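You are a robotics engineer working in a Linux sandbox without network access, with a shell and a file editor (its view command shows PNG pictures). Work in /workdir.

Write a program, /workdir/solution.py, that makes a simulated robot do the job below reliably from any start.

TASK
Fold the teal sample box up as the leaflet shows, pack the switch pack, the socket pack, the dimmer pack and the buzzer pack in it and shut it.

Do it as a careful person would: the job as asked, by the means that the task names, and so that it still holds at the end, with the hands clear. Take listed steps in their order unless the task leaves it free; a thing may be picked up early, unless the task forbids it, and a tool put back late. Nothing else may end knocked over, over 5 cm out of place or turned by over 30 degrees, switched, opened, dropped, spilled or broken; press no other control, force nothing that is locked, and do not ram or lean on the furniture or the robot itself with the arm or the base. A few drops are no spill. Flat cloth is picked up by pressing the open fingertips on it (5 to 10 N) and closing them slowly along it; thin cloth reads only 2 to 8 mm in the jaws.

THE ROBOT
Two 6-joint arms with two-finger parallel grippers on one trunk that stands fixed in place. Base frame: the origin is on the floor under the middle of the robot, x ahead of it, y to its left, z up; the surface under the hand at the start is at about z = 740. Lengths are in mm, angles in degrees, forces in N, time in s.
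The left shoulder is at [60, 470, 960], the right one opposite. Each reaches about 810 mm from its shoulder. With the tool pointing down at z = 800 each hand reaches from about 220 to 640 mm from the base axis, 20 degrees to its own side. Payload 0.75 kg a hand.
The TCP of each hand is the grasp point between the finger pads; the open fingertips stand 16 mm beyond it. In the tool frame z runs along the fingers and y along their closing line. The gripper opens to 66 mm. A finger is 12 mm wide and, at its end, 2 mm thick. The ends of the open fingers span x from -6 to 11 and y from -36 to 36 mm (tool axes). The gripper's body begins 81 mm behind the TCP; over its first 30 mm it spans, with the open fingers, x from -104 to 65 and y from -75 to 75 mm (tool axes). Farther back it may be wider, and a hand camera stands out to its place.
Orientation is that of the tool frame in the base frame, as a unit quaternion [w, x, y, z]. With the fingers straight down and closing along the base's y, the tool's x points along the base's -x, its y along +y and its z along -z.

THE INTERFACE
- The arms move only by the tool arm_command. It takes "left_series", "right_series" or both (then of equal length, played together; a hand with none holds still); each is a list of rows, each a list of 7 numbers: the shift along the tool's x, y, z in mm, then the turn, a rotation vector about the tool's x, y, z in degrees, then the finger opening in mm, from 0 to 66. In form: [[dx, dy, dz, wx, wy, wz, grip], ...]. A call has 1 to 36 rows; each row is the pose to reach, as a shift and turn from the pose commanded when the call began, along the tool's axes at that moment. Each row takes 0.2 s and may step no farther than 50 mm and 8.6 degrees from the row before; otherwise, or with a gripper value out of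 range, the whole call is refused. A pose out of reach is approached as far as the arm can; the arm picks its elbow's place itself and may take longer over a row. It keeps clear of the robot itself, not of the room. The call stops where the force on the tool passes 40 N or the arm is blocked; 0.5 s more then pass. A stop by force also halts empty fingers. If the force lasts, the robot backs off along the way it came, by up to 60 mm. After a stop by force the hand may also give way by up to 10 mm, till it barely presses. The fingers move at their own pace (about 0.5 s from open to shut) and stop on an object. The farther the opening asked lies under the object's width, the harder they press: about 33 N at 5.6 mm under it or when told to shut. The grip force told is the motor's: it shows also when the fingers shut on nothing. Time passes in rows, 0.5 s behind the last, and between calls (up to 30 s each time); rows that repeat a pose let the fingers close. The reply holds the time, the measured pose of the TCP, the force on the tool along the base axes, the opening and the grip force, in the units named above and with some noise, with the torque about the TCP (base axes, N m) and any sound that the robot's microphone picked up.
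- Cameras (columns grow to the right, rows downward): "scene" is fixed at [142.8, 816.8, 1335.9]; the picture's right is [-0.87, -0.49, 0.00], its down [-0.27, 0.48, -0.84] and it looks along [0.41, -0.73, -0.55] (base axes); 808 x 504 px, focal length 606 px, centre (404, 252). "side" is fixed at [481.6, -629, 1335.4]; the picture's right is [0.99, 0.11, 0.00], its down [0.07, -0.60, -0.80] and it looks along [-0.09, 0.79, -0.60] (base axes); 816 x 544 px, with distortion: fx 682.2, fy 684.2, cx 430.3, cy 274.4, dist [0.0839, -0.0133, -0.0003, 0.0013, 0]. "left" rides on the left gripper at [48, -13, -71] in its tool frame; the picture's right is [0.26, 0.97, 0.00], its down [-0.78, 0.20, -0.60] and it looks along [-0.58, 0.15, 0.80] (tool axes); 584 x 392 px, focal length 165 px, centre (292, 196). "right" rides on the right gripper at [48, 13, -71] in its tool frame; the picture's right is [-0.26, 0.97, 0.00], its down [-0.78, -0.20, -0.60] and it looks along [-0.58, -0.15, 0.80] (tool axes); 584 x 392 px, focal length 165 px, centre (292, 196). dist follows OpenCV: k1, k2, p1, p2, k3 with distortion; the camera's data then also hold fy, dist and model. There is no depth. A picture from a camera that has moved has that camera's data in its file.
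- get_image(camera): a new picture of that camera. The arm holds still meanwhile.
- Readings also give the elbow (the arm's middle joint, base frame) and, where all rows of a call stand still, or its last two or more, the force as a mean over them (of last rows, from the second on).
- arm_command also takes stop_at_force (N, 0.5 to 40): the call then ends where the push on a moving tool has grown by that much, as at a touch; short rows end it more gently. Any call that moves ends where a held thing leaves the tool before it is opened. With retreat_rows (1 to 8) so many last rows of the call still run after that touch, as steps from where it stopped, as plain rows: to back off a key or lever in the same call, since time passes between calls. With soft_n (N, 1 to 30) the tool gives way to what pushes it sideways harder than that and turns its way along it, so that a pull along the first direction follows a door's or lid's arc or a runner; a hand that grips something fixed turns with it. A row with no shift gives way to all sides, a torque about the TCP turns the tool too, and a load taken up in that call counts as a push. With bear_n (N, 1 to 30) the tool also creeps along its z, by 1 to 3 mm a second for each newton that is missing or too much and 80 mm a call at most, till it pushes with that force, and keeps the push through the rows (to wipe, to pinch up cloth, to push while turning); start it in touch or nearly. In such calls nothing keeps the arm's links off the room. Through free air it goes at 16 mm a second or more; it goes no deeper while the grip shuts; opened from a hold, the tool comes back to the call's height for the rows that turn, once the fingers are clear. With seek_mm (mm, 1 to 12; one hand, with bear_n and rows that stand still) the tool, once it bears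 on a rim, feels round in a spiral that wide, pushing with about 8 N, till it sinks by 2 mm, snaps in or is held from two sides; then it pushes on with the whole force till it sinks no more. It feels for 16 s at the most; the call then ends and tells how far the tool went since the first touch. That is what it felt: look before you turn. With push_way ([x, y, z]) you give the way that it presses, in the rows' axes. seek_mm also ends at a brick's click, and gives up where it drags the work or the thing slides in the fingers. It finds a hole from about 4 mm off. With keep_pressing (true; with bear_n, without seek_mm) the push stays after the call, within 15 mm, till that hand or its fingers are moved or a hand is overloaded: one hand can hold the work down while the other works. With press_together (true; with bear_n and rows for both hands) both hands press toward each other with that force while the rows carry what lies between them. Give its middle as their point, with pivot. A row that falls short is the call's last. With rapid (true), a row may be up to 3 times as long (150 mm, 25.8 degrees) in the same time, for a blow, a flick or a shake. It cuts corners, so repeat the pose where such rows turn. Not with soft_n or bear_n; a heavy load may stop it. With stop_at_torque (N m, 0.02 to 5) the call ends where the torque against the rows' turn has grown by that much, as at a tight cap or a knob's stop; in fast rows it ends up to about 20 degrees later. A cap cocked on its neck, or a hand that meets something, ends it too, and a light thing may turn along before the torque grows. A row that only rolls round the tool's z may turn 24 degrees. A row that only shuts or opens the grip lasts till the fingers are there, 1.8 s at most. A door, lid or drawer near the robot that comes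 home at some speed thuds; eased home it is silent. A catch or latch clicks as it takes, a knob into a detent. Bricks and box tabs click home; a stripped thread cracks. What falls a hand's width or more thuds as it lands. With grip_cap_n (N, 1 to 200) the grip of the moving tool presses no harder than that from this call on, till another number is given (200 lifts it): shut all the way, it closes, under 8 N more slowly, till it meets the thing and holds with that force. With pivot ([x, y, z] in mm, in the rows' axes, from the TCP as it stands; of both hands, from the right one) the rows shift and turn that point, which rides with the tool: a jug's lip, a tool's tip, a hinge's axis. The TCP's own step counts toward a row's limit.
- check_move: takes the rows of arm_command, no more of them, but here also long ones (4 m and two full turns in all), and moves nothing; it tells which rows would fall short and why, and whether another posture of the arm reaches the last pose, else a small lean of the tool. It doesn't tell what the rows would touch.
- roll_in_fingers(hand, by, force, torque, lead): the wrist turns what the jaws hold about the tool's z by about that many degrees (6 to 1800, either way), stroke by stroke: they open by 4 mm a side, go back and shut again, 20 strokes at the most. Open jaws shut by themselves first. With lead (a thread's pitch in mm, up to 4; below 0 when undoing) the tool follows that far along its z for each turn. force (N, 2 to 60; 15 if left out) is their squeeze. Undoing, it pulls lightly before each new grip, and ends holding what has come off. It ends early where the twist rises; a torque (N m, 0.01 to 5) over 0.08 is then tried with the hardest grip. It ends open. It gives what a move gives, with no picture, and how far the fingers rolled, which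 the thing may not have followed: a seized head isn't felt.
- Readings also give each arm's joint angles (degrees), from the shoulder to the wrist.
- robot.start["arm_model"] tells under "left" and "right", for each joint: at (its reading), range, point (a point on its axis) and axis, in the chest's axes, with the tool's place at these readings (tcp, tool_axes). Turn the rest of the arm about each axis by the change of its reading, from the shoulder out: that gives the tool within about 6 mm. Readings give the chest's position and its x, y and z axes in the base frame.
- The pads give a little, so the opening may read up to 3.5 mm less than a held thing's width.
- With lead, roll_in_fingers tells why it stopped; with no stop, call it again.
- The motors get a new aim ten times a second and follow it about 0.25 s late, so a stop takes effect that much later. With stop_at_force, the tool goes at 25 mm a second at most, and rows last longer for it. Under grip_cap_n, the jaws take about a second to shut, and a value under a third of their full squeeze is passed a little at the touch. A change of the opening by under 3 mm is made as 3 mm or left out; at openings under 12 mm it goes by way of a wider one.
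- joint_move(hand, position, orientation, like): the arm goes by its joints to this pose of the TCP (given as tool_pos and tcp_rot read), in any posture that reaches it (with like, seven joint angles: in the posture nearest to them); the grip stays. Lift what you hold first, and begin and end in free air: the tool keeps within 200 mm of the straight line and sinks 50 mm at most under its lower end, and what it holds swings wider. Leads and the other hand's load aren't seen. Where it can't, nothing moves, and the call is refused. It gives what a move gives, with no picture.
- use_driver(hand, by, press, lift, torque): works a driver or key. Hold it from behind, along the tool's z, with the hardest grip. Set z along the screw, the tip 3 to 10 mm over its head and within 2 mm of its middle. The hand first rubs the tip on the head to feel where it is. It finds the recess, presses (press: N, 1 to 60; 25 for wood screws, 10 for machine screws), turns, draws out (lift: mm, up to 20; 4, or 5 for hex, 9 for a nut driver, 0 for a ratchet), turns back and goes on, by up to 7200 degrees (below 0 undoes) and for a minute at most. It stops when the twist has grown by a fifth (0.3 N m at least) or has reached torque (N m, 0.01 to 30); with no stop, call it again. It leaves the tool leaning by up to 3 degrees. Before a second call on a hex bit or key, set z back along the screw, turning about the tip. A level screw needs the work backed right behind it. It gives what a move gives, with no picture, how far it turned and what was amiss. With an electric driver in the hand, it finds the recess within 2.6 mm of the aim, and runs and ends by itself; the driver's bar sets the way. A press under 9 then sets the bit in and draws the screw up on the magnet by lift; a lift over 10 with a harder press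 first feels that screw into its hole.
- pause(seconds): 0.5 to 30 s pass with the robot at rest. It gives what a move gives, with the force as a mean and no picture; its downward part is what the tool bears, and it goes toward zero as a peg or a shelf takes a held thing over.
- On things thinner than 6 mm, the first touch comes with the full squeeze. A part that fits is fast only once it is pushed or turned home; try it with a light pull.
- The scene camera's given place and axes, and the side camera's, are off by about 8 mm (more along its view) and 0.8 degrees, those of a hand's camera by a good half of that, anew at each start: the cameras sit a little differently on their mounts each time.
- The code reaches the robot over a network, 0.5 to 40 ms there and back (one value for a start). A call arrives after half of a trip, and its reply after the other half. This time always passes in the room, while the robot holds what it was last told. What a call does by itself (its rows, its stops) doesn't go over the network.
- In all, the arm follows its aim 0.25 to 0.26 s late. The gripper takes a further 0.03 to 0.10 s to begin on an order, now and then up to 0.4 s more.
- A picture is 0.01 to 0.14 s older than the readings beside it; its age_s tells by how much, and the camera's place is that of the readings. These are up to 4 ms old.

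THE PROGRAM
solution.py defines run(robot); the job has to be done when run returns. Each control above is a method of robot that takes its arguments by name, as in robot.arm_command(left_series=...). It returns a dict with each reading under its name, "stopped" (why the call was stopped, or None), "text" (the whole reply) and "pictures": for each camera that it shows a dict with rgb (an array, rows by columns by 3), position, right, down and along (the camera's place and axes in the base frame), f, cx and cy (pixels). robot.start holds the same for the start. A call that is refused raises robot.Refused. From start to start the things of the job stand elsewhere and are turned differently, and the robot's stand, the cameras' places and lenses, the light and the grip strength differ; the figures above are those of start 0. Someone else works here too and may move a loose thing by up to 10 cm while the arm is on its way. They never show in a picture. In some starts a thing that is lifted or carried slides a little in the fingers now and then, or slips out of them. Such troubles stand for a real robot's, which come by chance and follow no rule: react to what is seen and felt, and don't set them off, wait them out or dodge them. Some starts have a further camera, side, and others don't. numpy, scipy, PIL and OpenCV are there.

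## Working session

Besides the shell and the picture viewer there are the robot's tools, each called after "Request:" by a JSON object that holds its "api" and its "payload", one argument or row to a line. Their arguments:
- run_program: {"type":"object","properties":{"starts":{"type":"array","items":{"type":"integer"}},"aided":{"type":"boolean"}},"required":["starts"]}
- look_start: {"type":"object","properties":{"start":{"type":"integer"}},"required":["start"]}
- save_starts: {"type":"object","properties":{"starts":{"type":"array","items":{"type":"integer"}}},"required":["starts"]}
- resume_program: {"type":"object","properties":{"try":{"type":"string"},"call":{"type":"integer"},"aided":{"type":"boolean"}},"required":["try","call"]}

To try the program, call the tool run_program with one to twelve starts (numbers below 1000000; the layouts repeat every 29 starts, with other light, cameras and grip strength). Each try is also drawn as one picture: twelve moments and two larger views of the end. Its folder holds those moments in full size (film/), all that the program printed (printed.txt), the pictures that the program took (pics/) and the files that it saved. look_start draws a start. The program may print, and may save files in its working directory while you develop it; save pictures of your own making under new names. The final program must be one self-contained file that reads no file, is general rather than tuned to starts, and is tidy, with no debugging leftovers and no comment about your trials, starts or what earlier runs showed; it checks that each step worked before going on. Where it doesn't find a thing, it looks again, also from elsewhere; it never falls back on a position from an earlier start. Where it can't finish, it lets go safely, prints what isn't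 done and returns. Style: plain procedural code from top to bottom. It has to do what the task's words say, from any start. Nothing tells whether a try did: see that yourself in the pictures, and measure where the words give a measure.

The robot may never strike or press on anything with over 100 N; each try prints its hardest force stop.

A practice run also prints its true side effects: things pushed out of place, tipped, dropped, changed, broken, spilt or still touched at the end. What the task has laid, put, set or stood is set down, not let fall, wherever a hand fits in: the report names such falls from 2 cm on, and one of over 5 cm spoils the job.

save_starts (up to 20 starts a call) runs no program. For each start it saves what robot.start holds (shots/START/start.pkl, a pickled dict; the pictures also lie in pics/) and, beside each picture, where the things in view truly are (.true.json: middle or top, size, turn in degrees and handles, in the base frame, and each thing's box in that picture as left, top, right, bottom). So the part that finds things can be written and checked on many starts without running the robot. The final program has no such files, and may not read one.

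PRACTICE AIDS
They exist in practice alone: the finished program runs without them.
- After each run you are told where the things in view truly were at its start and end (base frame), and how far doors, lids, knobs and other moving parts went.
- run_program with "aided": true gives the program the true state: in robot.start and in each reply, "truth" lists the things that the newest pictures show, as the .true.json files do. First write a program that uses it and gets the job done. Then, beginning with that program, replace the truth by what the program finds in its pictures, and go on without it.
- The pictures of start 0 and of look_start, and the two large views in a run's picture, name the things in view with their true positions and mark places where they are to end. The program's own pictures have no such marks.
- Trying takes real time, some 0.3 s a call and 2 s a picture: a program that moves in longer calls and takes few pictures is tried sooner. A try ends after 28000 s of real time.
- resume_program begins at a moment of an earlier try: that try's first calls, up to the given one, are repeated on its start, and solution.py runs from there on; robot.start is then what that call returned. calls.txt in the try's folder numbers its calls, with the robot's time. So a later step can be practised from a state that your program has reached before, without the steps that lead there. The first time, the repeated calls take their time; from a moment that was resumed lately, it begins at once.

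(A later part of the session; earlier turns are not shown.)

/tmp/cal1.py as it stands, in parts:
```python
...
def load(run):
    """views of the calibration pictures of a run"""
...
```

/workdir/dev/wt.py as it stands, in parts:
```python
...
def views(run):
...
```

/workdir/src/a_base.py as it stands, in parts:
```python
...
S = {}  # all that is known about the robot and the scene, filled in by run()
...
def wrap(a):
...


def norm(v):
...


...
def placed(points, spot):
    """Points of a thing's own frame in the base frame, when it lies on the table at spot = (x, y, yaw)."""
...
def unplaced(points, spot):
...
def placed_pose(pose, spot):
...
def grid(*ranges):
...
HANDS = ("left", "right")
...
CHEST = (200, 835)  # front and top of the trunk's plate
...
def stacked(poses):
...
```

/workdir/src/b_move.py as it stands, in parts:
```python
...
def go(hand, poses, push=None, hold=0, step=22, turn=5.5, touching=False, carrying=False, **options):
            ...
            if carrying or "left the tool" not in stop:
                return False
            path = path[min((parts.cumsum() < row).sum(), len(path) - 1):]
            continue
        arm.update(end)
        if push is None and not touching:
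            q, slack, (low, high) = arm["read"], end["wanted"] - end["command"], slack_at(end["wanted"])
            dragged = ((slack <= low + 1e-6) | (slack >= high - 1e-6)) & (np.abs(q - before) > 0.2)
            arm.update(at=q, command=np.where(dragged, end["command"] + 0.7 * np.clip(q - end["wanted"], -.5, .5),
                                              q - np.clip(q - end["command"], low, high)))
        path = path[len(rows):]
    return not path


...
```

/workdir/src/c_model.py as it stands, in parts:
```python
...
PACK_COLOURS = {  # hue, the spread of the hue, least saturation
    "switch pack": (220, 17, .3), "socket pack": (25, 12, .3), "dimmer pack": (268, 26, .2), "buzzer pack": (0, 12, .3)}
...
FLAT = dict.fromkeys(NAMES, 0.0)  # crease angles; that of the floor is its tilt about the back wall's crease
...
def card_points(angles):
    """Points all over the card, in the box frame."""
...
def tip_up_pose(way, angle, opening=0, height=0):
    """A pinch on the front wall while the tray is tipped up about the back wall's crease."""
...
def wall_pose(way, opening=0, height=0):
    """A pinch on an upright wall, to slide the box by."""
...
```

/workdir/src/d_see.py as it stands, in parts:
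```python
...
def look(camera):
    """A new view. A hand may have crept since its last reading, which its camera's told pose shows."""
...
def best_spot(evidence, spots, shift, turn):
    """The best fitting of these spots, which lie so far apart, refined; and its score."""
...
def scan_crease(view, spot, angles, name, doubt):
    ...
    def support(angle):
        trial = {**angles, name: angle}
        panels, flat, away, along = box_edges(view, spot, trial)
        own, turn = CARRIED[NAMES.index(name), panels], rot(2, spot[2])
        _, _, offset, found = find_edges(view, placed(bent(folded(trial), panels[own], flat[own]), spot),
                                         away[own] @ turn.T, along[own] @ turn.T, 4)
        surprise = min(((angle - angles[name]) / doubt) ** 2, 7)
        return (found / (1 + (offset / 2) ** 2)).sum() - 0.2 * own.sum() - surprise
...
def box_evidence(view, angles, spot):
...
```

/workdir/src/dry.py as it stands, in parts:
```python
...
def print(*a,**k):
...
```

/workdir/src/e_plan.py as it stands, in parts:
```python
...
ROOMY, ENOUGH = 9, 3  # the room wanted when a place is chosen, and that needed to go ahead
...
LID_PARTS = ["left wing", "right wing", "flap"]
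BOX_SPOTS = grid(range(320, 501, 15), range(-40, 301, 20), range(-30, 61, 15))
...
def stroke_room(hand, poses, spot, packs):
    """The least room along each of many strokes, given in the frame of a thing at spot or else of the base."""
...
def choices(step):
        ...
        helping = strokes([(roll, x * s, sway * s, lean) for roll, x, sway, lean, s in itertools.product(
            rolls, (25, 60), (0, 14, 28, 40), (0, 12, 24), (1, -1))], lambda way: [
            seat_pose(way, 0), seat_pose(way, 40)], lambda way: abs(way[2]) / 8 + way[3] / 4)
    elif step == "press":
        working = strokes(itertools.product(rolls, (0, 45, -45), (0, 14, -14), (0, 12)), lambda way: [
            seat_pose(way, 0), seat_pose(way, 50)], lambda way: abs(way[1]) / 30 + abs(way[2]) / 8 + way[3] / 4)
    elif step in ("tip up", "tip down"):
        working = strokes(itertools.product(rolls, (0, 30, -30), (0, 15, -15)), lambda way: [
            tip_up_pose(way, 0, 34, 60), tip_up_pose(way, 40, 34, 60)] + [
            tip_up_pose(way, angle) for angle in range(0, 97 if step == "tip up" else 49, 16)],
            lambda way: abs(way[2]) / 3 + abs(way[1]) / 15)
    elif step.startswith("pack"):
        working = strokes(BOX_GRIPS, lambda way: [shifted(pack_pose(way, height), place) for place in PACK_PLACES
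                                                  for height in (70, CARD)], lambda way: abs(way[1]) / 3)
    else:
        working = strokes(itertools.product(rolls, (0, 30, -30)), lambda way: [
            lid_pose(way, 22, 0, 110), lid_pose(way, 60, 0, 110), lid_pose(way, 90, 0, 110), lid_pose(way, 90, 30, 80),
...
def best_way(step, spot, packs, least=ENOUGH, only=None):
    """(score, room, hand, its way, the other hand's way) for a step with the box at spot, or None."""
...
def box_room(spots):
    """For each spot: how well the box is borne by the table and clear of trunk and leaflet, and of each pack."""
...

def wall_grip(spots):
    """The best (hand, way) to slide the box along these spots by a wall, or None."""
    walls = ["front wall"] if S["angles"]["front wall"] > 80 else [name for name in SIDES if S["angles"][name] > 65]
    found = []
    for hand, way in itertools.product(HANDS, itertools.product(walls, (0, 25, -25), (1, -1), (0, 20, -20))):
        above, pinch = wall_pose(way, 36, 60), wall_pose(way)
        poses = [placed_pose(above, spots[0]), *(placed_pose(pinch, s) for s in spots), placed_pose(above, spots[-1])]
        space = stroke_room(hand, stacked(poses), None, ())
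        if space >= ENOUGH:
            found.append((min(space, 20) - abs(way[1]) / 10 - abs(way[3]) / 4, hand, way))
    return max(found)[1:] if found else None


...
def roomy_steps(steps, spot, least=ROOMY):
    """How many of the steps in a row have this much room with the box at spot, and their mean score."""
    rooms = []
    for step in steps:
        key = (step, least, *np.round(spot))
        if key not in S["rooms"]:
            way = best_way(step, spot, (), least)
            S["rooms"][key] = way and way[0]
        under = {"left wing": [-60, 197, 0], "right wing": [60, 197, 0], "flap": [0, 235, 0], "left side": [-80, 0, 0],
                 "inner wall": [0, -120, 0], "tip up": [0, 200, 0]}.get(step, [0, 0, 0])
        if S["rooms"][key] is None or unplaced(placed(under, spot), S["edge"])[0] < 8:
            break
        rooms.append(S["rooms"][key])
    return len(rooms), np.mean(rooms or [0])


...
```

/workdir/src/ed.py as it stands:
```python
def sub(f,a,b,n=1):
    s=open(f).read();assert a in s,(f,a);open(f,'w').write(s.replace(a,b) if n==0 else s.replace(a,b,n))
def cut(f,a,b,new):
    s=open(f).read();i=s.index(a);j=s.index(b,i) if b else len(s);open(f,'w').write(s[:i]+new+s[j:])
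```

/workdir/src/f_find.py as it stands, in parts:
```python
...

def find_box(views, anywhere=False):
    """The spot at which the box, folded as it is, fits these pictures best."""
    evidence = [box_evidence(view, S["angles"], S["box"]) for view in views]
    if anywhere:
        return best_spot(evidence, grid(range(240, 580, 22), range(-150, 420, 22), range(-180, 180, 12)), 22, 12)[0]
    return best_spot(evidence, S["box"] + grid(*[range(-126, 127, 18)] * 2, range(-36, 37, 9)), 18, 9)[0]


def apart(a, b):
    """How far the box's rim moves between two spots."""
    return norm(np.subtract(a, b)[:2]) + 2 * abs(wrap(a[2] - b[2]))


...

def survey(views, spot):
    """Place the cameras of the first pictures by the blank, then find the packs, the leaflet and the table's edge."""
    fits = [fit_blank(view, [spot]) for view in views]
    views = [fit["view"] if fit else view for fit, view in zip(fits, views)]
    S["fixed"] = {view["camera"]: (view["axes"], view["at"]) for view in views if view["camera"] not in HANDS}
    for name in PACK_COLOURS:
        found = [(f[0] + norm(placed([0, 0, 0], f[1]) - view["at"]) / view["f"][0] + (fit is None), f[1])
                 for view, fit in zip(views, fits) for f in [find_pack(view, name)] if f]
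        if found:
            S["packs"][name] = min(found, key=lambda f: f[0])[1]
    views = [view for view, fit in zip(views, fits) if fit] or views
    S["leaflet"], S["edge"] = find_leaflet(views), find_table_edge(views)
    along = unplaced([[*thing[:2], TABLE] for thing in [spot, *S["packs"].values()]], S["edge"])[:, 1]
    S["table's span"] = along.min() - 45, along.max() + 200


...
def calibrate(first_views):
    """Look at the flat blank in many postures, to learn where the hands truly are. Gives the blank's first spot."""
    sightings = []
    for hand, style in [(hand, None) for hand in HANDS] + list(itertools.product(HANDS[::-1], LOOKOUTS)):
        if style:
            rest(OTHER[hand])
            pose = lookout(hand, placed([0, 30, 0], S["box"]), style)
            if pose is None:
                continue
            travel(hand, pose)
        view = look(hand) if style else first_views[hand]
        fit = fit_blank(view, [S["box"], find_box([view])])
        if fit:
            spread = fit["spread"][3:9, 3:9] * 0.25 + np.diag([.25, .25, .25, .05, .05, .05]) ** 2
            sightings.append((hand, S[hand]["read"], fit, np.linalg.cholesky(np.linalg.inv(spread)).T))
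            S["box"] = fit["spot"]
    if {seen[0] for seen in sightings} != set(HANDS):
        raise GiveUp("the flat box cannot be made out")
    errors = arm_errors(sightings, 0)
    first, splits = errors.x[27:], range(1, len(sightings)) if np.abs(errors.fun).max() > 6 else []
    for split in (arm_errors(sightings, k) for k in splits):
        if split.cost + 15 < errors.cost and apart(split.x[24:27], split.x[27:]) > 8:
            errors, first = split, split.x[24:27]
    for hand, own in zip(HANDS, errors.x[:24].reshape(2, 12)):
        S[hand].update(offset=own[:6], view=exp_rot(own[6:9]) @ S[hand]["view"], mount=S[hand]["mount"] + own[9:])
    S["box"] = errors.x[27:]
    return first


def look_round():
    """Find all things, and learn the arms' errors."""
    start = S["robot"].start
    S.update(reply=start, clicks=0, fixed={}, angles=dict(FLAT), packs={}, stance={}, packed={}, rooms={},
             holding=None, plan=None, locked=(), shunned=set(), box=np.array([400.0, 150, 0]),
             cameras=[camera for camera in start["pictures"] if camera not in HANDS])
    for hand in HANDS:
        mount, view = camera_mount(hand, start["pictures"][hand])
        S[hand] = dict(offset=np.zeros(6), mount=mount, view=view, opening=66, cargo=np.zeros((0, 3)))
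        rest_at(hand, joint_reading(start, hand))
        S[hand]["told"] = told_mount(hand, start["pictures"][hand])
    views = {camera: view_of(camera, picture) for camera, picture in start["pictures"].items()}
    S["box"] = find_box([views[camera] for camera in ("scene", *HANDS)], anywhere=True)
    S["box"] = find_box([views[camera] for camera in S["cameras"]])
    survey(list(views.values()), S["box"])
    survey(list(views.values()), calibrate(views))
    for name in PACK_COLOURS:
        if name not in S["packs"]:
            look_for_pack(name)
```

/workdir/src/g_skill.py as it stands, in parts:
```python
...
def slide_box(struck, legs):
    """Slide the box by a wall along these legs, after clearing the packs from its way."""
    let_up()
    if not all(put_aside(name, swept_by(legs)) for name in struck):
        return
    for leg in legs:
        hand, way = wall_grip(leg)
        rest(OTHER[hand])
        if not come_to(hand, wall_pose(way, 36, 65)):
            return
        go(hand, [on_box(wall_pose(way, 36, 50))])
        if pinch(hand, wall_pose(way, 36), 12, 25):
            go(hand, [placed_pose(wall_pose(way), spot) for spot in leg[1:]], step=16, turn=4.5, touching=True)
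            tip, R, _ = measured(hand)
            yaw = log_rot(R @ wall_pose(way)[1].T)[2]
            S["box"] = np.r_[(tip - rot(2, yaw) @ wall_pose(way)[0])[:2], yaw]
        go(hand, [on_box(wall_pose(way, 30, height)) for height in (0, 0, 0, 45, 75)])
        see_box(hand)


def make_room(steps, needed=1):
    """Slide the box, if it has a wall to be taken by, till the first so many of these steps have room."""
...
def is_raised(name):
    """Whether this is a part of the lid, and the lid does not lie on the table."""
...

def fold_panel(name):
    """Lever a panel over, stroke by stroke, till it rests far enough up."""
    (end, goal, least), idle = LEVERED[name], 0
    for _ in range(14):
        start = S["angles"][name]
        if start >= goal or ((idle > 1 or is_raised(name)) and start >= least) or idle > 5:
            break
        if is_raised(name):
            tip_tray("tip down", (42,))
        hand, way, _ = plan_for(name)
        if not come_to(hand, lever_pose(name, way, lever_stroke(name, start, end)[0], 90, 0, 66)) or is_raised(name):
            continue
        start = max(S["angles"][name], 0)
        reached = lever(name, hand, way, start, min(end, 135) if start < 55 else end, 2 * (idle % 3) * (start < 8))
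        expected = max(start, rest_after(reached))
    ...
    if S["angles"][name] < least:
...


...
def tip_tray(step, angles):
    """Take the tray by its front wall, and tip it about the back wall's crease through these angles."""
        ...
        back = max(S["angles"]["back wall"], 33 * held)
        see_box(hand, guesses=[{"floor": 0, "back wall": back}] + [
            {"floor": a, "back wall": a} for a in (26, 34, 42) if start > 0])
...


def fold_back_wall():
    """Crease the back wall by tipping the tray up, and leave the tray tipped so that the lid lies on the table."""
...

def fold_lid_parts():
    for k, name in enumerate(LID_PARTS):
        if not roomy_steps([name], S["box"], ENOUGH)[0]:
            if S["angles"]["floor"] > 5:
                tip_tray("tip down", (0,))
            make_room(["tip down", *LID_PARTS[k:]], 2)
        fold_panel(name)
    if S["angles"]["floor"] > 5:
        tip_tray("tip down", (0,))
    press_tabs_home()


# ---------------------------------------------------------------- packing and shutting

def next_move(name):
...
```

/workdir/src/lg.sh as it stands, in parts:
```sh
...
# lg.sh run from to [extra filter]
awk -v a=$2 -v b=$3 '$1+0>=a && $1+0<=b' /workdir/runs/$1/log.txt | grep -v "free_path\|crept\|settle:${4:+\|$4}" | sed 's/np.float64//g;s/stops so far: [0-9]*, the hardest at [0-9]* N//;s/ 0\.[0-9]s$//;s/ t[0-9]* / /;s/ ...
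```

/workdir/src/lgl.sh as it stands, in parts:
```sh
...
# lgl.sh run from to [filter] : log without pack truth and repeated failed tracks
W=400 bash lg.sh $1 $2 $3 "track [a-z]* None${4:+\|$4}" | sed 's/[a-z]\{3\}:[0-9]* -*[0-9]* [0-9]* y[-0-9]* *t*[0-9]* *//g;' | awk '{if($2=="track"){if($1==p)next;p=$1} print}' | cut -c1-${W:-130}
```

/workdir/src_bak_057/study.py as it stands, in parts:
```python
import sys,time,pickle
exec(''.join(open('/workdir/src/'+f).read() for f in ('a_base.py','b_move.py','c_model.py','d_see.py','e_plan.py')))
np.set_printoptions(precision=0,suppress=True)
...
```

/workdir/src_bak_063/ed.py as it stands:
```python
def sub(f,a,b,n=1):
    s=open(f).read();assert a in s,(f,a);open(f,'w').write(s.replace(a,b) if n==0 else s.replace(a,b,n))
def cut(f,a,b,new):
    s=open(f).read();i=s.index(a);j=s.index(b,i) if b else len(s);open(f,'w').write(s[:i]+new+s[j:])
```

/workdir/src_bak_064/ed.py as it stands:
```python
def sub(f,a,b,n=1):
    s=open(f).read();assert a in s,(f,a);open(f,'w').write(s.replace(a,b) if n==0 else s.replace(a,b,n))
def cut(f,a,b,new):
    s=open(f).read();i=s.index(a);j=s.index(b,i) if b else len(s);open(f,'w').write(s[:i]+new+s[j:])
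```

```bash
cd /workdir/src; cat > /tmp/e.py <<'E'
from ed import *
cut('f_find.py','def find_box','def apart','''def find_box(views):
    """The spot near the last one at which the box, folded as it is, fits these pictures best."""
    evidence = [box_evidence(view, S["angles"], S["box"]) for view in views]
    return best_spot(evidence, S["box"] + grid(*[range(-126, 127, 18)] * 2, range(-36, 37, 9)), 18, 9)[0]


''')
sub('f_find.py','''def survey(views, spot):''','''def find_blank(views):
    """The flat blank's spot. Where a part of it is hidden it fits several ways round; its edges tell the right one."""
    evidence, found = [box_evidence(view, FLAT, S["box"]) for view in views], []
    for yaw in range(-150, 180, 60):
        spots = grid(range(200, 600, 22), range(-150, 440, 22), range(yaw, yaw + 60, 12))
        spot, score = best_spot(evidence, spots, 22, 12)
        found.append((score, spot))
    support = [(score + sum(fit["count"] * fit["share"] ** 2 for view in views for fit in [fit_blank(view, [spot])] if fit),
                spot) for score, spot in sorted(found, key=lambda f: -f[0])[:4]]
    return max(support, key=lambda f: f[0])[1]


def survey(views, spot):''')
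sub('f_find.py','''    S["box"] = find_box([views[camera] for camera in ("scene", *HANDS)], anywhere=True)
    S["box"] = find_box([views[camera] for camera in S["cameras"]])
''','''    S["box"] = find_blank(list(views.values()))
''')
E
PYTHONPATH=. python3 /tmp/e.py; cat > /tmp/tf.py <<'E'
import sys,time,pickle,glob,json
exec(''.join(open(f).read()+'\n\n' for f in sorted(glob.glob('/workdir/src/[a-h]_*.py'))))
np.set_printoptions(precision=0,suppress=True,linewidth=200)
class R: pass
class Stop(Exception): pass
def calibrate(v): raise Stop
_fb=fit_blank;L=[]
def fit_blank(v,s):
    f=_fb(v,s);L.append(f"{v['camera'][:2]}{f['count']}/{f['share']*100:.0f}" if f else '-');return f
for s in sys.argv[1:]:
    r=R();r.start=pickle.load(open(f'/workdir/shots/{s}/start.pkl','rb'));S.clear();S['robot']=r;t=time.time();L.clear()
    T={}
    for f in glob.glob(f'/workdir/shots/{s}/pics/*.true.json'):
        j=json.load(open(f));T.update({x['name']:x for x in (j if isinstance(j,list) else j['things'])})
    try: look_round()
    except Stop: pass
    b=T['teal sample box'];e=S['box']-np.r_[b['centre'][:2],b['yaw']];e[2]=wrap(e[2]);n=len(r.start['pictures'])
    pe=[round(norm(S['packs'][k][:2]-T[k]['centre'][:2])) if k in S['packs'] and k in T else -1 for k in PACK_COLOURS]
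    print(s,e,'|'.join(' '.join(L[i:i+n]) for i in range(0,len(L),n)),pe,S['leaflet'] is not None,S['edge'],round(time.time()-t),flush=True)
E
ls ../shots | sort -n > /tmp/all; (OMP_NUM_THREADS=1 python3 /tmp/tf.py $(awk 'NR%2' /tmp/all) > /tmp/a0.txt 2>&1 & OMP_NUM_THREADS=1 python3 /tmp/tf.py $(awk 'NR%2==0' /tmp/all) > /tmp/a1.txt 2>&1; wait); cat /tmp/a0.txt /tmp/a1.txt | sort -n | sed 's/  */ /g;s/\. / /g;s/\.\]/]/g;s/, /,/g;s/|- - -\( -\)*/|/g' | cut -c1-170
```

```text
0 [-0 -6 -1] sc250/80 ri79/91 le198/91 si261/89|sc251/81 ri80/92 le198/91 si261/89|||sc251/81 ri80/92 le198/91 si261/89 [11,9,10,11] True [288 -10 -2] 11
1 [ 2 -1 -1] sc210/88 - le202/88 si254/84|sc210/88 - le202/88 si255/84|||sc210/88 - le202/88 si254/84 [5,5,7,4] True [200 -3 -1] 12
2 [-3 0 1] sc265/99 ri98/86 le248/89 si270/86|sc265/99 ri98/86 le248/89 si270/86|||sc265/99 ri98/86 le248/89 si270/86 [2,2,2,3] True [207 0 0] 10
3 [ 1 -8 -0] sc184/76 ri74/74 le152/98 si193/72|- - le107/57 -|- - le107/58 -||sc184/76 ri74/74 le152/98 si193/72 [11,13,13,13] True [104 100 44] 15
4 [ 1 6 -2] sc234/82 ri110/96 le196/84 si210/95|sc234/82 ri110/96 le196/84 si210/95|||sc234/82 ri110/96 le196/84 si210/95 [14,7,8,12] True [192 -10 -3] 13
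5 [ 6 -2 -0] sc271/86 - le182/82 si220/72||||sc271/86 - le182/82 si220/72 [9,10,26,9] True [208 4 1] 14
6 [ 0 -4 0] sc269/92 ri71/100 le209/89 si265/85|||- - le209/89 -|sc269/92 ri71/100 le209/89 si265/85 [6,5,5,6] True [204 4 1] 10
7 [-8 8 2] sc235/94 ri79/81 le244/89 si268/85|sc221/94 ri79/81 le243/89 si268/85|||sc235/94 ri79/81 le244/89 si268/85 [9,14,10,8] True [240 8 2] 10
8 [-3 -5 -0] sc153/91 ri153/94 le188/88 si267/85|sc153/91 ri152/94 le188/88 si267/85|||sc153/91 ri153/94 le188/88 si267/85 [7,7,6,7] True [244 0 0] 9
9 [-2 -6 0] sc269/100 ri82/93 le208/90 si270/86||- - le208/90 -||sc269/100 ri82/93 le208/90 si270/86 [5,4,6,7] True [252 4 1] 11
10 [11 1 0] sc231/74 ri97/78 le201/86 si270/92||- ri75/67 le201/86 si269/92||sc231/74 ri97/78 le201/86 si270/92 [16,15,16,16] True [260 5 1] 11
11 [ 2 -6 3] sc259/85 - le193/87 si230/96|sc259/85 - le193/87 si230/96|||sc259/85 - le193/87 si230/96 [18,17,15,18] True [252 13 3] 12
12 [-25 -3 1] sc243/83 ri103/81 le149/85 si122/69||sc177/64 ri81/61 le216/89 -||sc243/83 ri103/81 le149/85 si122/69 [25,22,24,24] True [176 3 1] 13
13 [ 2 -7 -1] sc255/82 - le154/98 si90/70|sc255/82 - le154/98 si90/70|||sc255/82 - le154/98 si90/70 [12,14,13,17] True [140 131 43] 14
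14 [-2 7 1] sc258/91 ri61/79 le202/88 si269/95||sc248/88 - le202/88 si269/95||sc258/91 ri61/79 le202/88 si269/95 [11,12,12,10] True [304 5 1] 10
15 [-14 -4 -1] sc206/81 ri63/74 le229/92 si268/86|sc206/81 ri63/74 le229/92 si268/86|||sc206/81 ri63/74 le229/92 si268/86 [19,20,21,15] True [184 0 0] 11
16 [10 9 2] sc268/95 - le207/92 si257/83|sc268/95 - le207/92 si257/83|||sc268/95 - le207/92 si257/83 [19,25,21,26] True [260 9 2] 12
17 [-3 -1 -0] sc239/77 ri111/90 le209/92 si269/86|||- - le205/90 -|sc239/77 ri111/90 le209/92 si269/86 [6,6,7,6] True [288 0 0] 11
18 [-2 3 1] sc227/90 - le201/82 si212/82|sc226/90 - le201/82 si213/82|||sc226/90 - le201/82 si213/82 [8,5,11,10] True [244 4 1] 13
19 [ -3 -10 1] sc210/83 ri99/83 le219/90 si263/98|sc210/83 ri99/83 le219/90 si263/98|||sc210/83 ri99/83 le219/90 si263/98 [10,10,10,12] True [240 0 0] 12
20 [1 2 0] sc269/93 - le202/79 si259/96|sc269/93 - le202/79 si259/96|||sc269/93 - le202/79 si259/96 [1,3,3,3] True [300 5 1] 12
21 [11 -1 -1] sc269/86 ri73/87 le182/86 si228/73|||- - le182/86 -|sc269/86 ri73/87 le182/86 si228/73 [4,1,3,7] True [208 -4 -1] 12
22 [-2 4 -1] sc268/99 ri119/80 le218/86 si268/89|sc268/99 ri119/80 le218/86 si268/89|||sc268/99 ri119/80 le218/86 si268/89 [8,9,9,10] True [244 -4 -1] 11
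23 [-2 -8 -1] sc265/84 - le172/80 si266/85|sc265/84 - le172/80 si266/85|||sc265/84 - le172/80 si266/85 [10,10,9,10] True [296 0 0] 12
24 [-1 -1 1] sc202/86 ri130/94 le189/90 si254/94||sc201/85 ri130/94 le189/90 si249/88||sc202/86 ri130/94 le189/90 si254/94 [7,12,11,11] True [300 5 1] 8
25 [ 8 5 -1] sc214/78 - le151/98 si155/82|- - le151/98 -|||sc214/78 - le151/98 si155/82 [1,1,4,7] True [117 109 43] 13
26 [14 2 0] sc271/86 ri82/98 le195/87 si265/85||- - le195/87 -||sc271/86 ri82/98 le195/87 si265/85 [13,13,17,13] True [308 0 0] 11
27 [-2 5 0] sc232/95 ri87/81 le220/91 si149/88|sc232/95 ri87/81 le220/91 si149/88|||sc232/95 ri87/81 le220/91 si149/88 [5,3,6,3] True [244 4 1] 11
28 [14 -1 -4] sc179/57 ri98/88 le117/98 si170/76|sc179/57 ri98/88 le117/98 si170/76|||sc179/57 ri98/88 le117/98 si170/76 [21,8,17,24] True [118 102 41] 12
32 [10 -7 -2] - - - -|sc159/82 ri89/83 le149/85 si144/80|sc157/82 ri90/83 le149/85 si140/79||sc159/82 ri89/83 le149/85 si144/80 [11,17,18,20] True [116 104 42] 14
38 [-13 1 2] sc269/92 ri70/99 le199/85 si259/83||||sc269/92 ri70/99 le199/85 si259/83 [2,7,7,12] True [244 13 3] 13
42 [-7 -3 0] sc219/79 - le144/99 si83/81|sc219/79 - le144/99 si84/82|||sc219/79 - le144/99 si84/82 [8,10,8,10] True [133 133 45] 13
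51 [6 0 1] sc269/99 ri79/86 le214/86 si258/95|sc269/99 ri79/86 le214/86 si258/95|||sc269/99 ri79/86 le214/86 si258/95 [8,7,7,8] True [252 4 1] 9
52 [ 4 12 -1] sc267/86 - le201/89 si265/85|sc267/86 - le201/89 si265/85|||sc267/86 - le201/89 si265/85 [12,12,12,12] True [300 0 0] 12
54 [20 10 -2] sc213/72 ri92/79 le205/85 si166/71|- ri93/79 le205/81 -|||sc213/72 ri92/79 le205/85 si166/71 [7,12,12,16] True [131 118 42] 15
55 [-0 -3 1] sc264/85 - le133/76 si263/97||||sc264/85 - le133/76 si263/97 [4,3,3,3] True [300 0 0] 14
57 [ 9 3 -2] - - le131/96 si163/65|- - le131/96 si163/65|||- - le131/96 si163/65 [9,4,3,7] True [104 100 44] 13
61 [ 1 -16 -3] sc113/73 ri79/71 le148/86 si195/86|- ri61/58 - -|- ri61/58 le102/55 -|- ri79/71 le159/87 si196/83|sc113/73 ri79/71 le148/86 si195/86 [24,30,34,31] True [95
67 [ -1 -14 0] sc266/85 ri117/85 le206/92 si183/74||- ri89/61 le206/92 -||sc266/85 ri117/85 le206/92 si183/74 [16,12,14,14] True [244 0 0] 13
71 [-10 -3 0] sc257/82 ri101/80 le182/85 si104/94|sc257/82 ri101/80 le182/85 si104/94|||sc257/82 ri101/80 le182/85 si104/94 [12,12,11,13] True [135 131 44] 12
80 [ 5 -10 1] sc255/84 - le210/85 si268/99|sc255/84 - le210/85 si268/99|||sc255/84 - le210/85 si268/99 [14,16,15,16] True [252 9 2] 12
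81 [14 10 -1] sc255/82 ri71/87 le202/87 si260/86|sc255/82 ri71/87 le202/87 si260/86|||sc255/82 ri71/87 le202/87 si260/86 [14,14,13,13] True [304 0 0] 9
83 [ 5 8 -5] sc177/80 ri89/75 le187/82 si186/84|- ri105/78 le187/80 -|||sc177/80 ri89/75 le187/82 si186/84 [31,22,22,17] True [134 108 39] 14
86 [ 9 -3 -4] sc130/81 - le140/92 si183/68|sc130/81 - le140/92 si183/68|||sc130/81 - le140/92 si183/68 [33,15,23,30] True [118 96 39] 11
90 [ 1 -9 -0] sc141/79 ri117/84 le155/98 si196/77|sc141/79 ri117/84 le155/97 si196/76|- ri81/60 le106/55 -|- ri81/60 le106/55 -|sc141/79 ri117/84 le155/98 si196/77 [11,14
96 [-6 -3 2] sc267/88 ri117/87 le197/91 si262/84||- - le196/90 -||sc267/88 ri117/87 le197/91 si262/84 [12,12,18,20] True [252 9 2] 9
112 [16 20 -1] sc210/77 ri95/79 le200/87 si182/74|- ri82/65 le200/82 -|||sc210/77 ri95/79 le200/87 si182/74 [18,21,19,20] True [132 123 43] 11
115 [ 9 -3 -3] sc132/81 ri88/82 le125/98 si183/66|sc133/81 ri88/82 le125/98 si183/66|||sc132/81 ri88/82 le125/98 si183/66 [22,10,18,20] True [110 99 42] 11
119 [ -3 -13 -3] sc188/76 ri91/74 le149/98 si197/79|sc188/74 ri91/74 le149/97 si197/76|- - le108/57 -|- - le108/61 -|sc188/76 ri91/74 le149/98 si197/79 [23,29,32,28] True
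```

```bash
cd /workdir/src; for r in 063_start13 059_start13; do grep -a "better_spot\|STEP [789]\|plan_for tip\|plan_for .*wing\|plan_for flap" ../runs/$r/log.txt | sed 's/np.float64//g;s/ t[0-9]* / /' | awk '{k=$0; sub(/^[0-9]* */,"",k); sub(/ [0-9.]*s$/,"",k); if(k!=p)print; p=k}' | cut -c1-110; echo; done; cat > /tmp/s42.py <<'E'
import sys,time,pickle,glob
exec(''.join(open(f).read()+'\n\n' for f in sorted(glob.glob('/workdir/src/[a-h]_*.py'))))
np.set_printoptions(precision=0,suppress=True,linewidth=200)
n,s=pickle.load(open('/workdir/runs/064_start42/state_7.pkl','rb'));S.update(s)
print(S['packs'],S['leaflet'],S['edge'],S['box'])
space,gaps=box_room(BOX_SPOTS);st=["tip up", *LID_PARTS, "tip down"];out=[]
for sp in BOX_SPOTS[space>0]:
    r=[]
    for x in st[1:]+st[:1]:
        w=best_way(x,sp,(),0);r.append(w[1] if w else -1)
        if not w: break
    if len(r)>=4: out.append((min(r),sp,np.array(r)))
print((space>0).sum(),len(out))
for o in sorted(out,key=lambda o:-o[0])[:12]: print(*o[1:],roomy_steps(st,o[1],3)[0])
E
python3 /tmp/s42.py
```

```text
104  better_spot (['switch pack', 'dimmer pack'], [array([380., 100.,  30.])]) 3.3s
303  better_spot ([], [array([335., 140.,  15.])]) 1.2s
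429 STEP 7 fold the back wall up
432  better_spot ([], [array([380.,   0.,  30.])]) 3.1s
472  better_spot ([], [array([365.,  60.,  15.])]) 0.9s
484  plan_for tip up ('left', (1, 0, 0), None) 0.0s
493 STEP 8 fold the lid's wings and flap
493  better_spot (['switch pack', 'dimmer pack'], [array([470., -40.,  30.])]) 0.9s
528  plan_for tip down ('right', (1, -30, -15), None) 0.0s
536  plan_for left wing ('left', (1, 0), None) 0.0s
574  plan_for right wing ('left', (-1, 0), None) 0.0s
626  plan_for flap ('left', (1, 0), None) 0.0s
669  plan_for tip down ('right', (1, -30, -15), None) 0.0s
685 STEP 9 put the switch pack in
685  better_spot ([], [array([425.,  20.,  15.])]) 0.9s

103  better_spot (['switch pack', 'dimmer pack'], [array([380., 100.,  30.])]) 3.1s
298  better_spot ([], [array([335., 140.,  15.])]) 1.0s
421 STEP 7 fold the back wall up
424  better_spot ([], [array([365., 100.,  15.])]) 0.9s
434  plan_for tip up ('left', (1, 0, 0), None) 0.0s
444 STEP 8 fold the lid's wings and flap
444  better_spot (['switch pack', 'dimmer pack'], [array([470., -40.,  30.])]) 1.0s
478  plan_for tip down ('right', (-1, -30, -15), None) 0.0s
486  plan_for left wing ('left', (1, 0), None) 0.0s
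522  plan_for right wing ('left', (-1, 0), None) 0.0s
560  plan_for flap ('left', (1, 0), None) 0.0s
602  plan_for tip down ('right', (-1, -30, -15), None) 0.0s
620 STEP 9 put the switch pack in
620  better_spot ([], [array([410.,  20.,  15.])]) 0.9s

{'switch pack': array([471., -73.,  94.]), 'socket pack': array([592., 128.,  78.]), 'buzzer pack': array([ 676., -151.,   24.]), 'dimmer pack': array([545.,  -5.,  60.])} [428. 386.  30.] [131. 135.  46.] [323. 161.  16.]
330 62
[425. -20.  15.] [ 5. 21. 38. -1.] 0
[425.   0.  15.] [ 5. 12. 43. -1.] 0
[425.  20.  15.] [ 5.  3. 45. -1.] 0
[440. -20.  15.] [19.  9. 35. -1.] 0
[440.   0.  15.] [19.  0. 40. -1.] 0
[455. -40.  15.] [33.  7. 25. -1.] 0
[455. -40.  30.] [ 4. 47. 27. 22. -1.] 0
[455. -20.  30.] [ 4. 38. 27. 11. -1.] 0
[455.   0.  30.] [ 4. 29. 27. -1.] 0
[455.  20.  30.] [ 4. 20. 27. -1.] 0
[455.  40.  30.] [ 4. 12. 27. -1.] 0
[455.  60.  30.] [ 4.  3. 27. -1.] 0
```

```bash
cd /workdir/src; awk '$1>=511 && $1<=524' ../runs/064_start42/log.txt | grep -av "free_path\|crept\|track" | sed 's/[a-z]\{3\}:[0-9]* -*[0-9]* [0-9]* y[-0-9]* *t*[0-9]* *//g' | cut -c1-230; cd ../runs; echo; for f in 06[234]_start*/log.txt; do awk -v f=$f '/travel:/{for(i=1;i<=NF;i++) if($i~/^e[0-9]/){e=substr($i,2)+0; if(e>12)print f,$1,$4,e}}' $f; done | sed 's/\/log.txt//' | tr '\n' ';'
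```

```text
512 t863 travel:1453 r +[-32 -81 84] -[-32 -48 84] e2.8 w33.9 F13 |  
514 t864 tip_tray:2164 r +[-30 -82 65] -[-30 -48 65] e1.2 w33.9 F15 |  
515 t865 pinch:1728 r +[-26 -78 26] -[-27 -45 26] e11.6 w33.3 F15 | 
516 t865 settle:334 r +[-25 -77 26] -[-26 -44 26] e11.8 w33.3 F16 | 
517 t866 settle:334 r +[-25 -78 26] -[-26 -45 26] e11.4 w33.0 F21 |  
518 t867 settle:334 r +[-26 -79 25] -[-26 -46 25] e10.7 w32.8 F29 | 
519 t868 pinch:1730 r +[-27 -69 21] -[-27 -61 22] e6.4 w8.4 F31 | 472 -42 y31 z2 t0 WT=78 
520 t871 tip_tray:2169 r +[-31 -50 86] -[-31 -41 78] e29.7 w12.9 F25 | 468 -41 y31 z33 t28 
521 t873 tip_tray:2171 r +[-33 4 133] -[-34 29 110] e38.5 w33.9 F27 | 462 -34 y29 z33 t27 WT=77 
524 t885 travel:1453 r +[-280 -149 223] -[-313 -206 225] e10.1 w66.1 F11 | 467 -41 y29 z1 t0 
524 t885  plan_for left wing ('left', (1, 0), None) 0.1s

064_start38 699 r 12.7;064_start42 529 r 20.2;064_start42 644 r 17.1;064_start54 237 r 13;064_start55 122 l 12.9;
```

```bash
cd /workdir/src; awk '$1>=445 && $1<=545' ../runs/064_start42/log.txt | grep -a "swi:\|dim:" | sed 's/+\[.*| //' | cut -c1-130; awk '$1>=476 && $1<=483' ../runs/064_start42/log.txt | grep -a "pinch\|tip_tray" | cut -c1-100; grep -a "plan_for tip" ../runs/064_start42/log.txt | cut -c1-80 | head -12; sed -n '/^def tip_up_pose/,/^def wall_pose/p' c_model.py
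```

```text
445 t741 set_down:1776 r swi:515 -155 761 y90 t1 
446 t742 set_down:1780 r swi:514 -156 755 y90 t0 
447 t743 set_down:1783 r swi:514 -156 755 y91 t0 
457 t760 take:1754 r dim:542 -3 756 y-120 t0 
458 t761 carry:1797 r dim:541 -4 765 y-120 t0 
459 t762 travel:1453 r dim:595 -104 769 y-121 t0 
460 t763 set_down:1776 r dim:594 -104 763 y-121 t0 
461 t764 set_down:1780 r dim:591 -105 755 y-120 t0 
515 t865 pinch:1728 r swi:515 -152 760 y90 t13 
516 t865 settle:334 r swi:515 -152 761 y90 t15 
518 t867 settle:334 r swi:516 -153 760 y91 t13 
519 t868 pinch:1730 r 472 -42 y31 z2 t0 WT=78 swi:509 -146 772 y81 t37 
520 t871 tip_tray:2169 r 468 -41 y31 z33 t28 swi:517 -163 755 y87 t0 
478 t792 tip_tray:2164 r +[-32 -79 76] -[-32 -44 74] e1.9 w34.4 F6 |  
479 t793 pinch:1728 r +[-30 -83 24] -[-30 -49 22] e2.0 w34.4 F7 |  
482 t796 pinch:1730 r +[-30 -67 26] -[-30 -59 26] e2.1 w8.7 F19 | 468 -42 y30 z3 t1 WT=80 IW=101 
483 t799 tip_tray:2169 r +[-29 -24 105] -[-29 -17 99] e3.4 w8.7 F23 | 462 -29 y31 z44 t38 BW=38 
420 t694  plan_for tip up ('left', (1, 0, 15), None) 0.0s
474 t785  plan_for tip down ('right', (-1, -30, -15), None) 0.0s
494 t826  plan_for tip down ('right', (1, -30, -15), None) 0.0s
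510 t856  plan_for tip down ('right', (-1, -30, -15), None) 0.0s
527 t893  plan_for tip down ('right', (-1, -30, -15), None) 0.0s
544 t928  plan_for tip down ('right', (-1, -30, -15), None) 0.0s
564 t970  plan_for tip down ('right', (-1, -30, -15), None) 0.0s
578 t1004  plan_for tip down ('right', (-1, -30, -15), None) 0.0s
592 t1037  plan_for tip down ('right', (-1, -30, -15), None) 0.0s
607 t1071  plan_for tip down ('right', (-1, -30, -15), None) 0.0s
621 t1105  plan_for tip down ('right', (-1, -30, -15), None) 0.0s
642 t1148  plan_for tip down ('right', (-1, -30, -15), None) 0.0s
def tip_up_pose(way, angle, opening=0, height=0):
    """A pinch on the front wall while the tray is tipped up about the back wall's crease."""
    p, R, _ = front_pose(way, -65.5, 16 + height, 0)
    at, turn = PANELS["floor"][1], rot(0, -angle)
    return at + turn @ (p - at), turn @ R, opening


def wall_pose(way, opening=0, height=0):
```

```bash
cd /workdir/src; cat > /tmp/e.py <<'E'
from ed import *
sub('e_plan.py','''            tip_up_pose(way, 0, 34, 60), tip_up_pose(way, 40, 34, 60)] + [''','''            tip_up_pose(way, 40, 34, 60), tip_up_pose(way, 0, 34, 60), tip_up_pose(way, 0, 34)] + [''')
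sub('e_plan.py','''def wall_grip(spots):''','''def wall_grip(spots, packs=()):''')
sub('e_plan.py','''        above, pinch = wall_pose(way, 36, 60), wall_pose(way)
        poses = [placed_pose(above, spots[0]), *(placed_pose(pinch, s) for s in spots), placed_pose(above, spots[-1])]
        space = stroke_room(hand, stacked(poses), None, ())''','''        ends = [[placed_pose(wall_pose(way, 36, height), spots[k]) for height in (60, 0)] for k in (0, -1)]
        poses = [*ends[0], *(placed_pose(wall_pose(way), spot) for spot in spots), *ends[1][::-1]]
        space = stroke_room(hand, stacked(poses), None, packs)''')
sub('g_skill.py','''        hand, way = wall_grip(leg)''','''        hand, way = wall_grip(leg, S["packs"]) or wall_grip(leg)''')
sub('e_plan.py','''        if S["rooms"][key] is None or unplaced(placed(under, spot), S["edge"])[0] < 8:
''','''        caught = step == "tip up" and placed(card_points({**FLAT, "back wall": 14}), spot)[:, 0].min() < CHEST[0]
        if S["rooms"][key] is None or caught or unplaced(placed(under, spot), S["edge"])[0] < 8:
''')
cut('g_skill.py','def fold_lid_parts','''        fold_panel(name)
    if S["angles"]["floor"] > 5''','''def fold_lid_parts():
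    """Fold the wings and the flap, with the tray tipped so that the lid lies on the table."""
    for k, name in enumerate(LID_PARTS):
        for _ in range(3):
            if not roomy_steps([name], S["box"], ENOUGH)[0]:
                if S["angles"]["floor"] > 5:
                    tip_tray("tip down", (0,))
                make_room(["tip down", *LID_PARTS[k:]], 2)
            if is_raised(name):
                tip_tray("tip down", (42,))
            if not is_raised(name):
                break
            fold_back_wall()
''')
sub('d_see.py','''        surprise = min(((angle - angles[name]) / doubt) ** 2, 7)''','''        surprise = min(((angle - angles[name]) / doubt) ** 2, 7 if angles[name] or doubt > 3 else 25)''')
sub('b_move.py','''            arm.update(at=q, command=np.where(dragged, end["command"] + 0.7 * np.clip(q - end["wanted"], -.5, .5),
                                              q - np.clip(q - end["command"], low, high)))''','''            miss = q - end["wanted"]
            learnt = end["command"] + 0.7 * miss.clip(-.5, .5) + miss - miss.clip(-1.2, 1.2)
            arm.update(at=q, command=np.where(dragged, learnt, q - np.clip(q - end["command"], low, high)))''')
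sub('g_skill.py','''guesses=[{"floor": 0, "back wall": back}] + [''','''guesses=[{"floor": 0, "back wall": back - less} for less in (0, 10 * held)] + [''')
sub('f_find.py','''    support = [(score + sum(fit["count"] * fit["share"] ** 2 for view in views for fit in [fit_blank(view, [spot])] if fit),
                spot) for score, spot in sorted(found, key=lambda f: -f[0])[:4]]
    return max(support, key=lambda f: f[0])[1]
''','''    found = [spot for _, spot in sorted(found, key=lambda f: -f[0])[:4]]
    fits = [filter(None, (fit_blank(view, [spot]) for view in views)) for spot in found]
    return found[np.argmax([sum(fit["count"] * fit["share"] ** 2 for fit in some) for some in fits])]
''')
sub('f_find.py','''        if fit:
            spread = fit["spread"][3:9''','''        if style and not fit and not sightings:
            S["box"] = find_blank([view] + [look(camera) for camera in S["cameras"]])
        if fit:
            spread = fit["spread"][3:9''')
E
PYTHONPATH=. python3 /tmp/e.py; python3 - <<'E'
import glob
exec(''.join(open(f).read()+'\n\n' for f in sorted(glob.glob('/workdir/src/[a-h]_*.py'))))
for sp in ((325,159,16),(365,100,15),(365,60,15)):
    print(sp,placed(card_points({**FLAT,"back wall":14}),sp)[:,0].min(), placed(card_points({**FLAT,"back wall":14}),sp)[:,0].argmin(),card_points({**FLAT,"back wall":14})[placed(card_points({**FLAT,"back wall":14}),sp)[:,0].argmin()])
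E
sed -i 's/def tip_tray(st,a): do(st,\*\*{.floor.:min(a\[-1\],35),.back wall.:35});out.append(.T.)/def tip_tray(st,a): do(st,**{"floor":min(a[-1],35),"back wall":35});out.append("T")/' study.py; python3 study.py 13 42 71 3 25 28 | cut -c1-200
```

```text
(325, 159, 16) 150.01066315295415 386 [-121.69999695  210.43516113   36.76374626]
(365, 100, 15) 192.98220242864306 386 [-121.69999695  210.43516113   36.76374626]
(365, 60, 15) 192.98220242864306 386 [-121.69999695  210.43516113   36.76374626]
13 ->[377. 119.  31.]L1 ->[339. 139.  14.]L1 roR20 ->[383.  74.  14.]L1 ->[472. -34.  30.]L1 ->[428.  19.  16.]L1 liL28 13
42 ->[377. 122.  31.]L1 ->[335. 137.  14.]L1 roR20 ->[383.  83.  16.]L1 ->[473. -40.  30.]L1 ->[428.  14.  15.]L1 liL24 10
71 ->[371. 139.  30.]L1 ->[338. 143.  15.]L1 roR20 ->[384.  76.  14.]L1 ->[468. -37.  30.]L1 ->[424.  12.  16.]L1 liL27 14
3 ->[382. -20.  31.]L1 roR17 ->[354. -16. -16.]L1 ->[358. -19. -14.]L1 ->[393. -24.  15.]L1 liL16 7
25 rfL-0 ->[381. -20.  30.]L1 roR17 ->[369. -22. -13.]L1 ->[362. -18.  15.]L1 liL15 8
28 ->[362. 301.  45.]L1 ->[385.  -6.   1.]L2 roR21 ->[361.  23. -17.]L1 rwL4 ->[362.  19.  -2.]L1 liL18 20
```

```bash
cd /workdir/src; cat > /tmp/e.py <<'E'
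from ed import *
sub('e_plan.py','''        caught = step == "tip up" and placed(card_points({**FLAT, "back wall": 14}), spot)[:, 0].min() < CHEST[0]
''','''        caught = step == "tip up" and placed([[-122, 215, 0], [-80, 262, 0]], spot)[:, 0].min() < CHEST[0] - 3
''')
E
PYTHONPATH=. python3 /tmp/e.py; (OMP_NUM_THREADS=1 python3 study.py $(seq 116 2 144) > /tmp/st0.txt 2>&1 &  OMP_NUM_THREADS=1 python3 study.py $(seq 117 2 144) > /tmp/st1.txt 2>&1; wait); cat /tmp/st0.txt /tmp/st1.txt | sort -n | sed 's/  */ /g;s/\. / /g;s/\.\]/]/g' | cut -c1-170 | grep -a '!!!\|[a-z][LR]-*[0-2] \|Error\|L[12] .*L[12] .*L[12] .*L[12] '; cat /tmp/st0.txt /tmp/st1.txt | wc -l; python3 mk.py 13; cp -r /workdir/src /workdir/src_bak_065
```

```text
129 ->[377 118 31]L1 ->[330 185 30]L1 roR18 ->[321 99 1]L1 ->[317 103 -1]L1 ->[469 -39 30]L1 ->[427 18 18]L1 liL24 11
130 lfL0 ->[359 139 2]L1 roR15 ->[395 134 -1]L1 liL39 11
144 ->[364 297 46]L1 ->[357 3 0]L2 roR21 ->[356 41 -17]L1 ->[346 41 -0]L1 liL23 18
29
```

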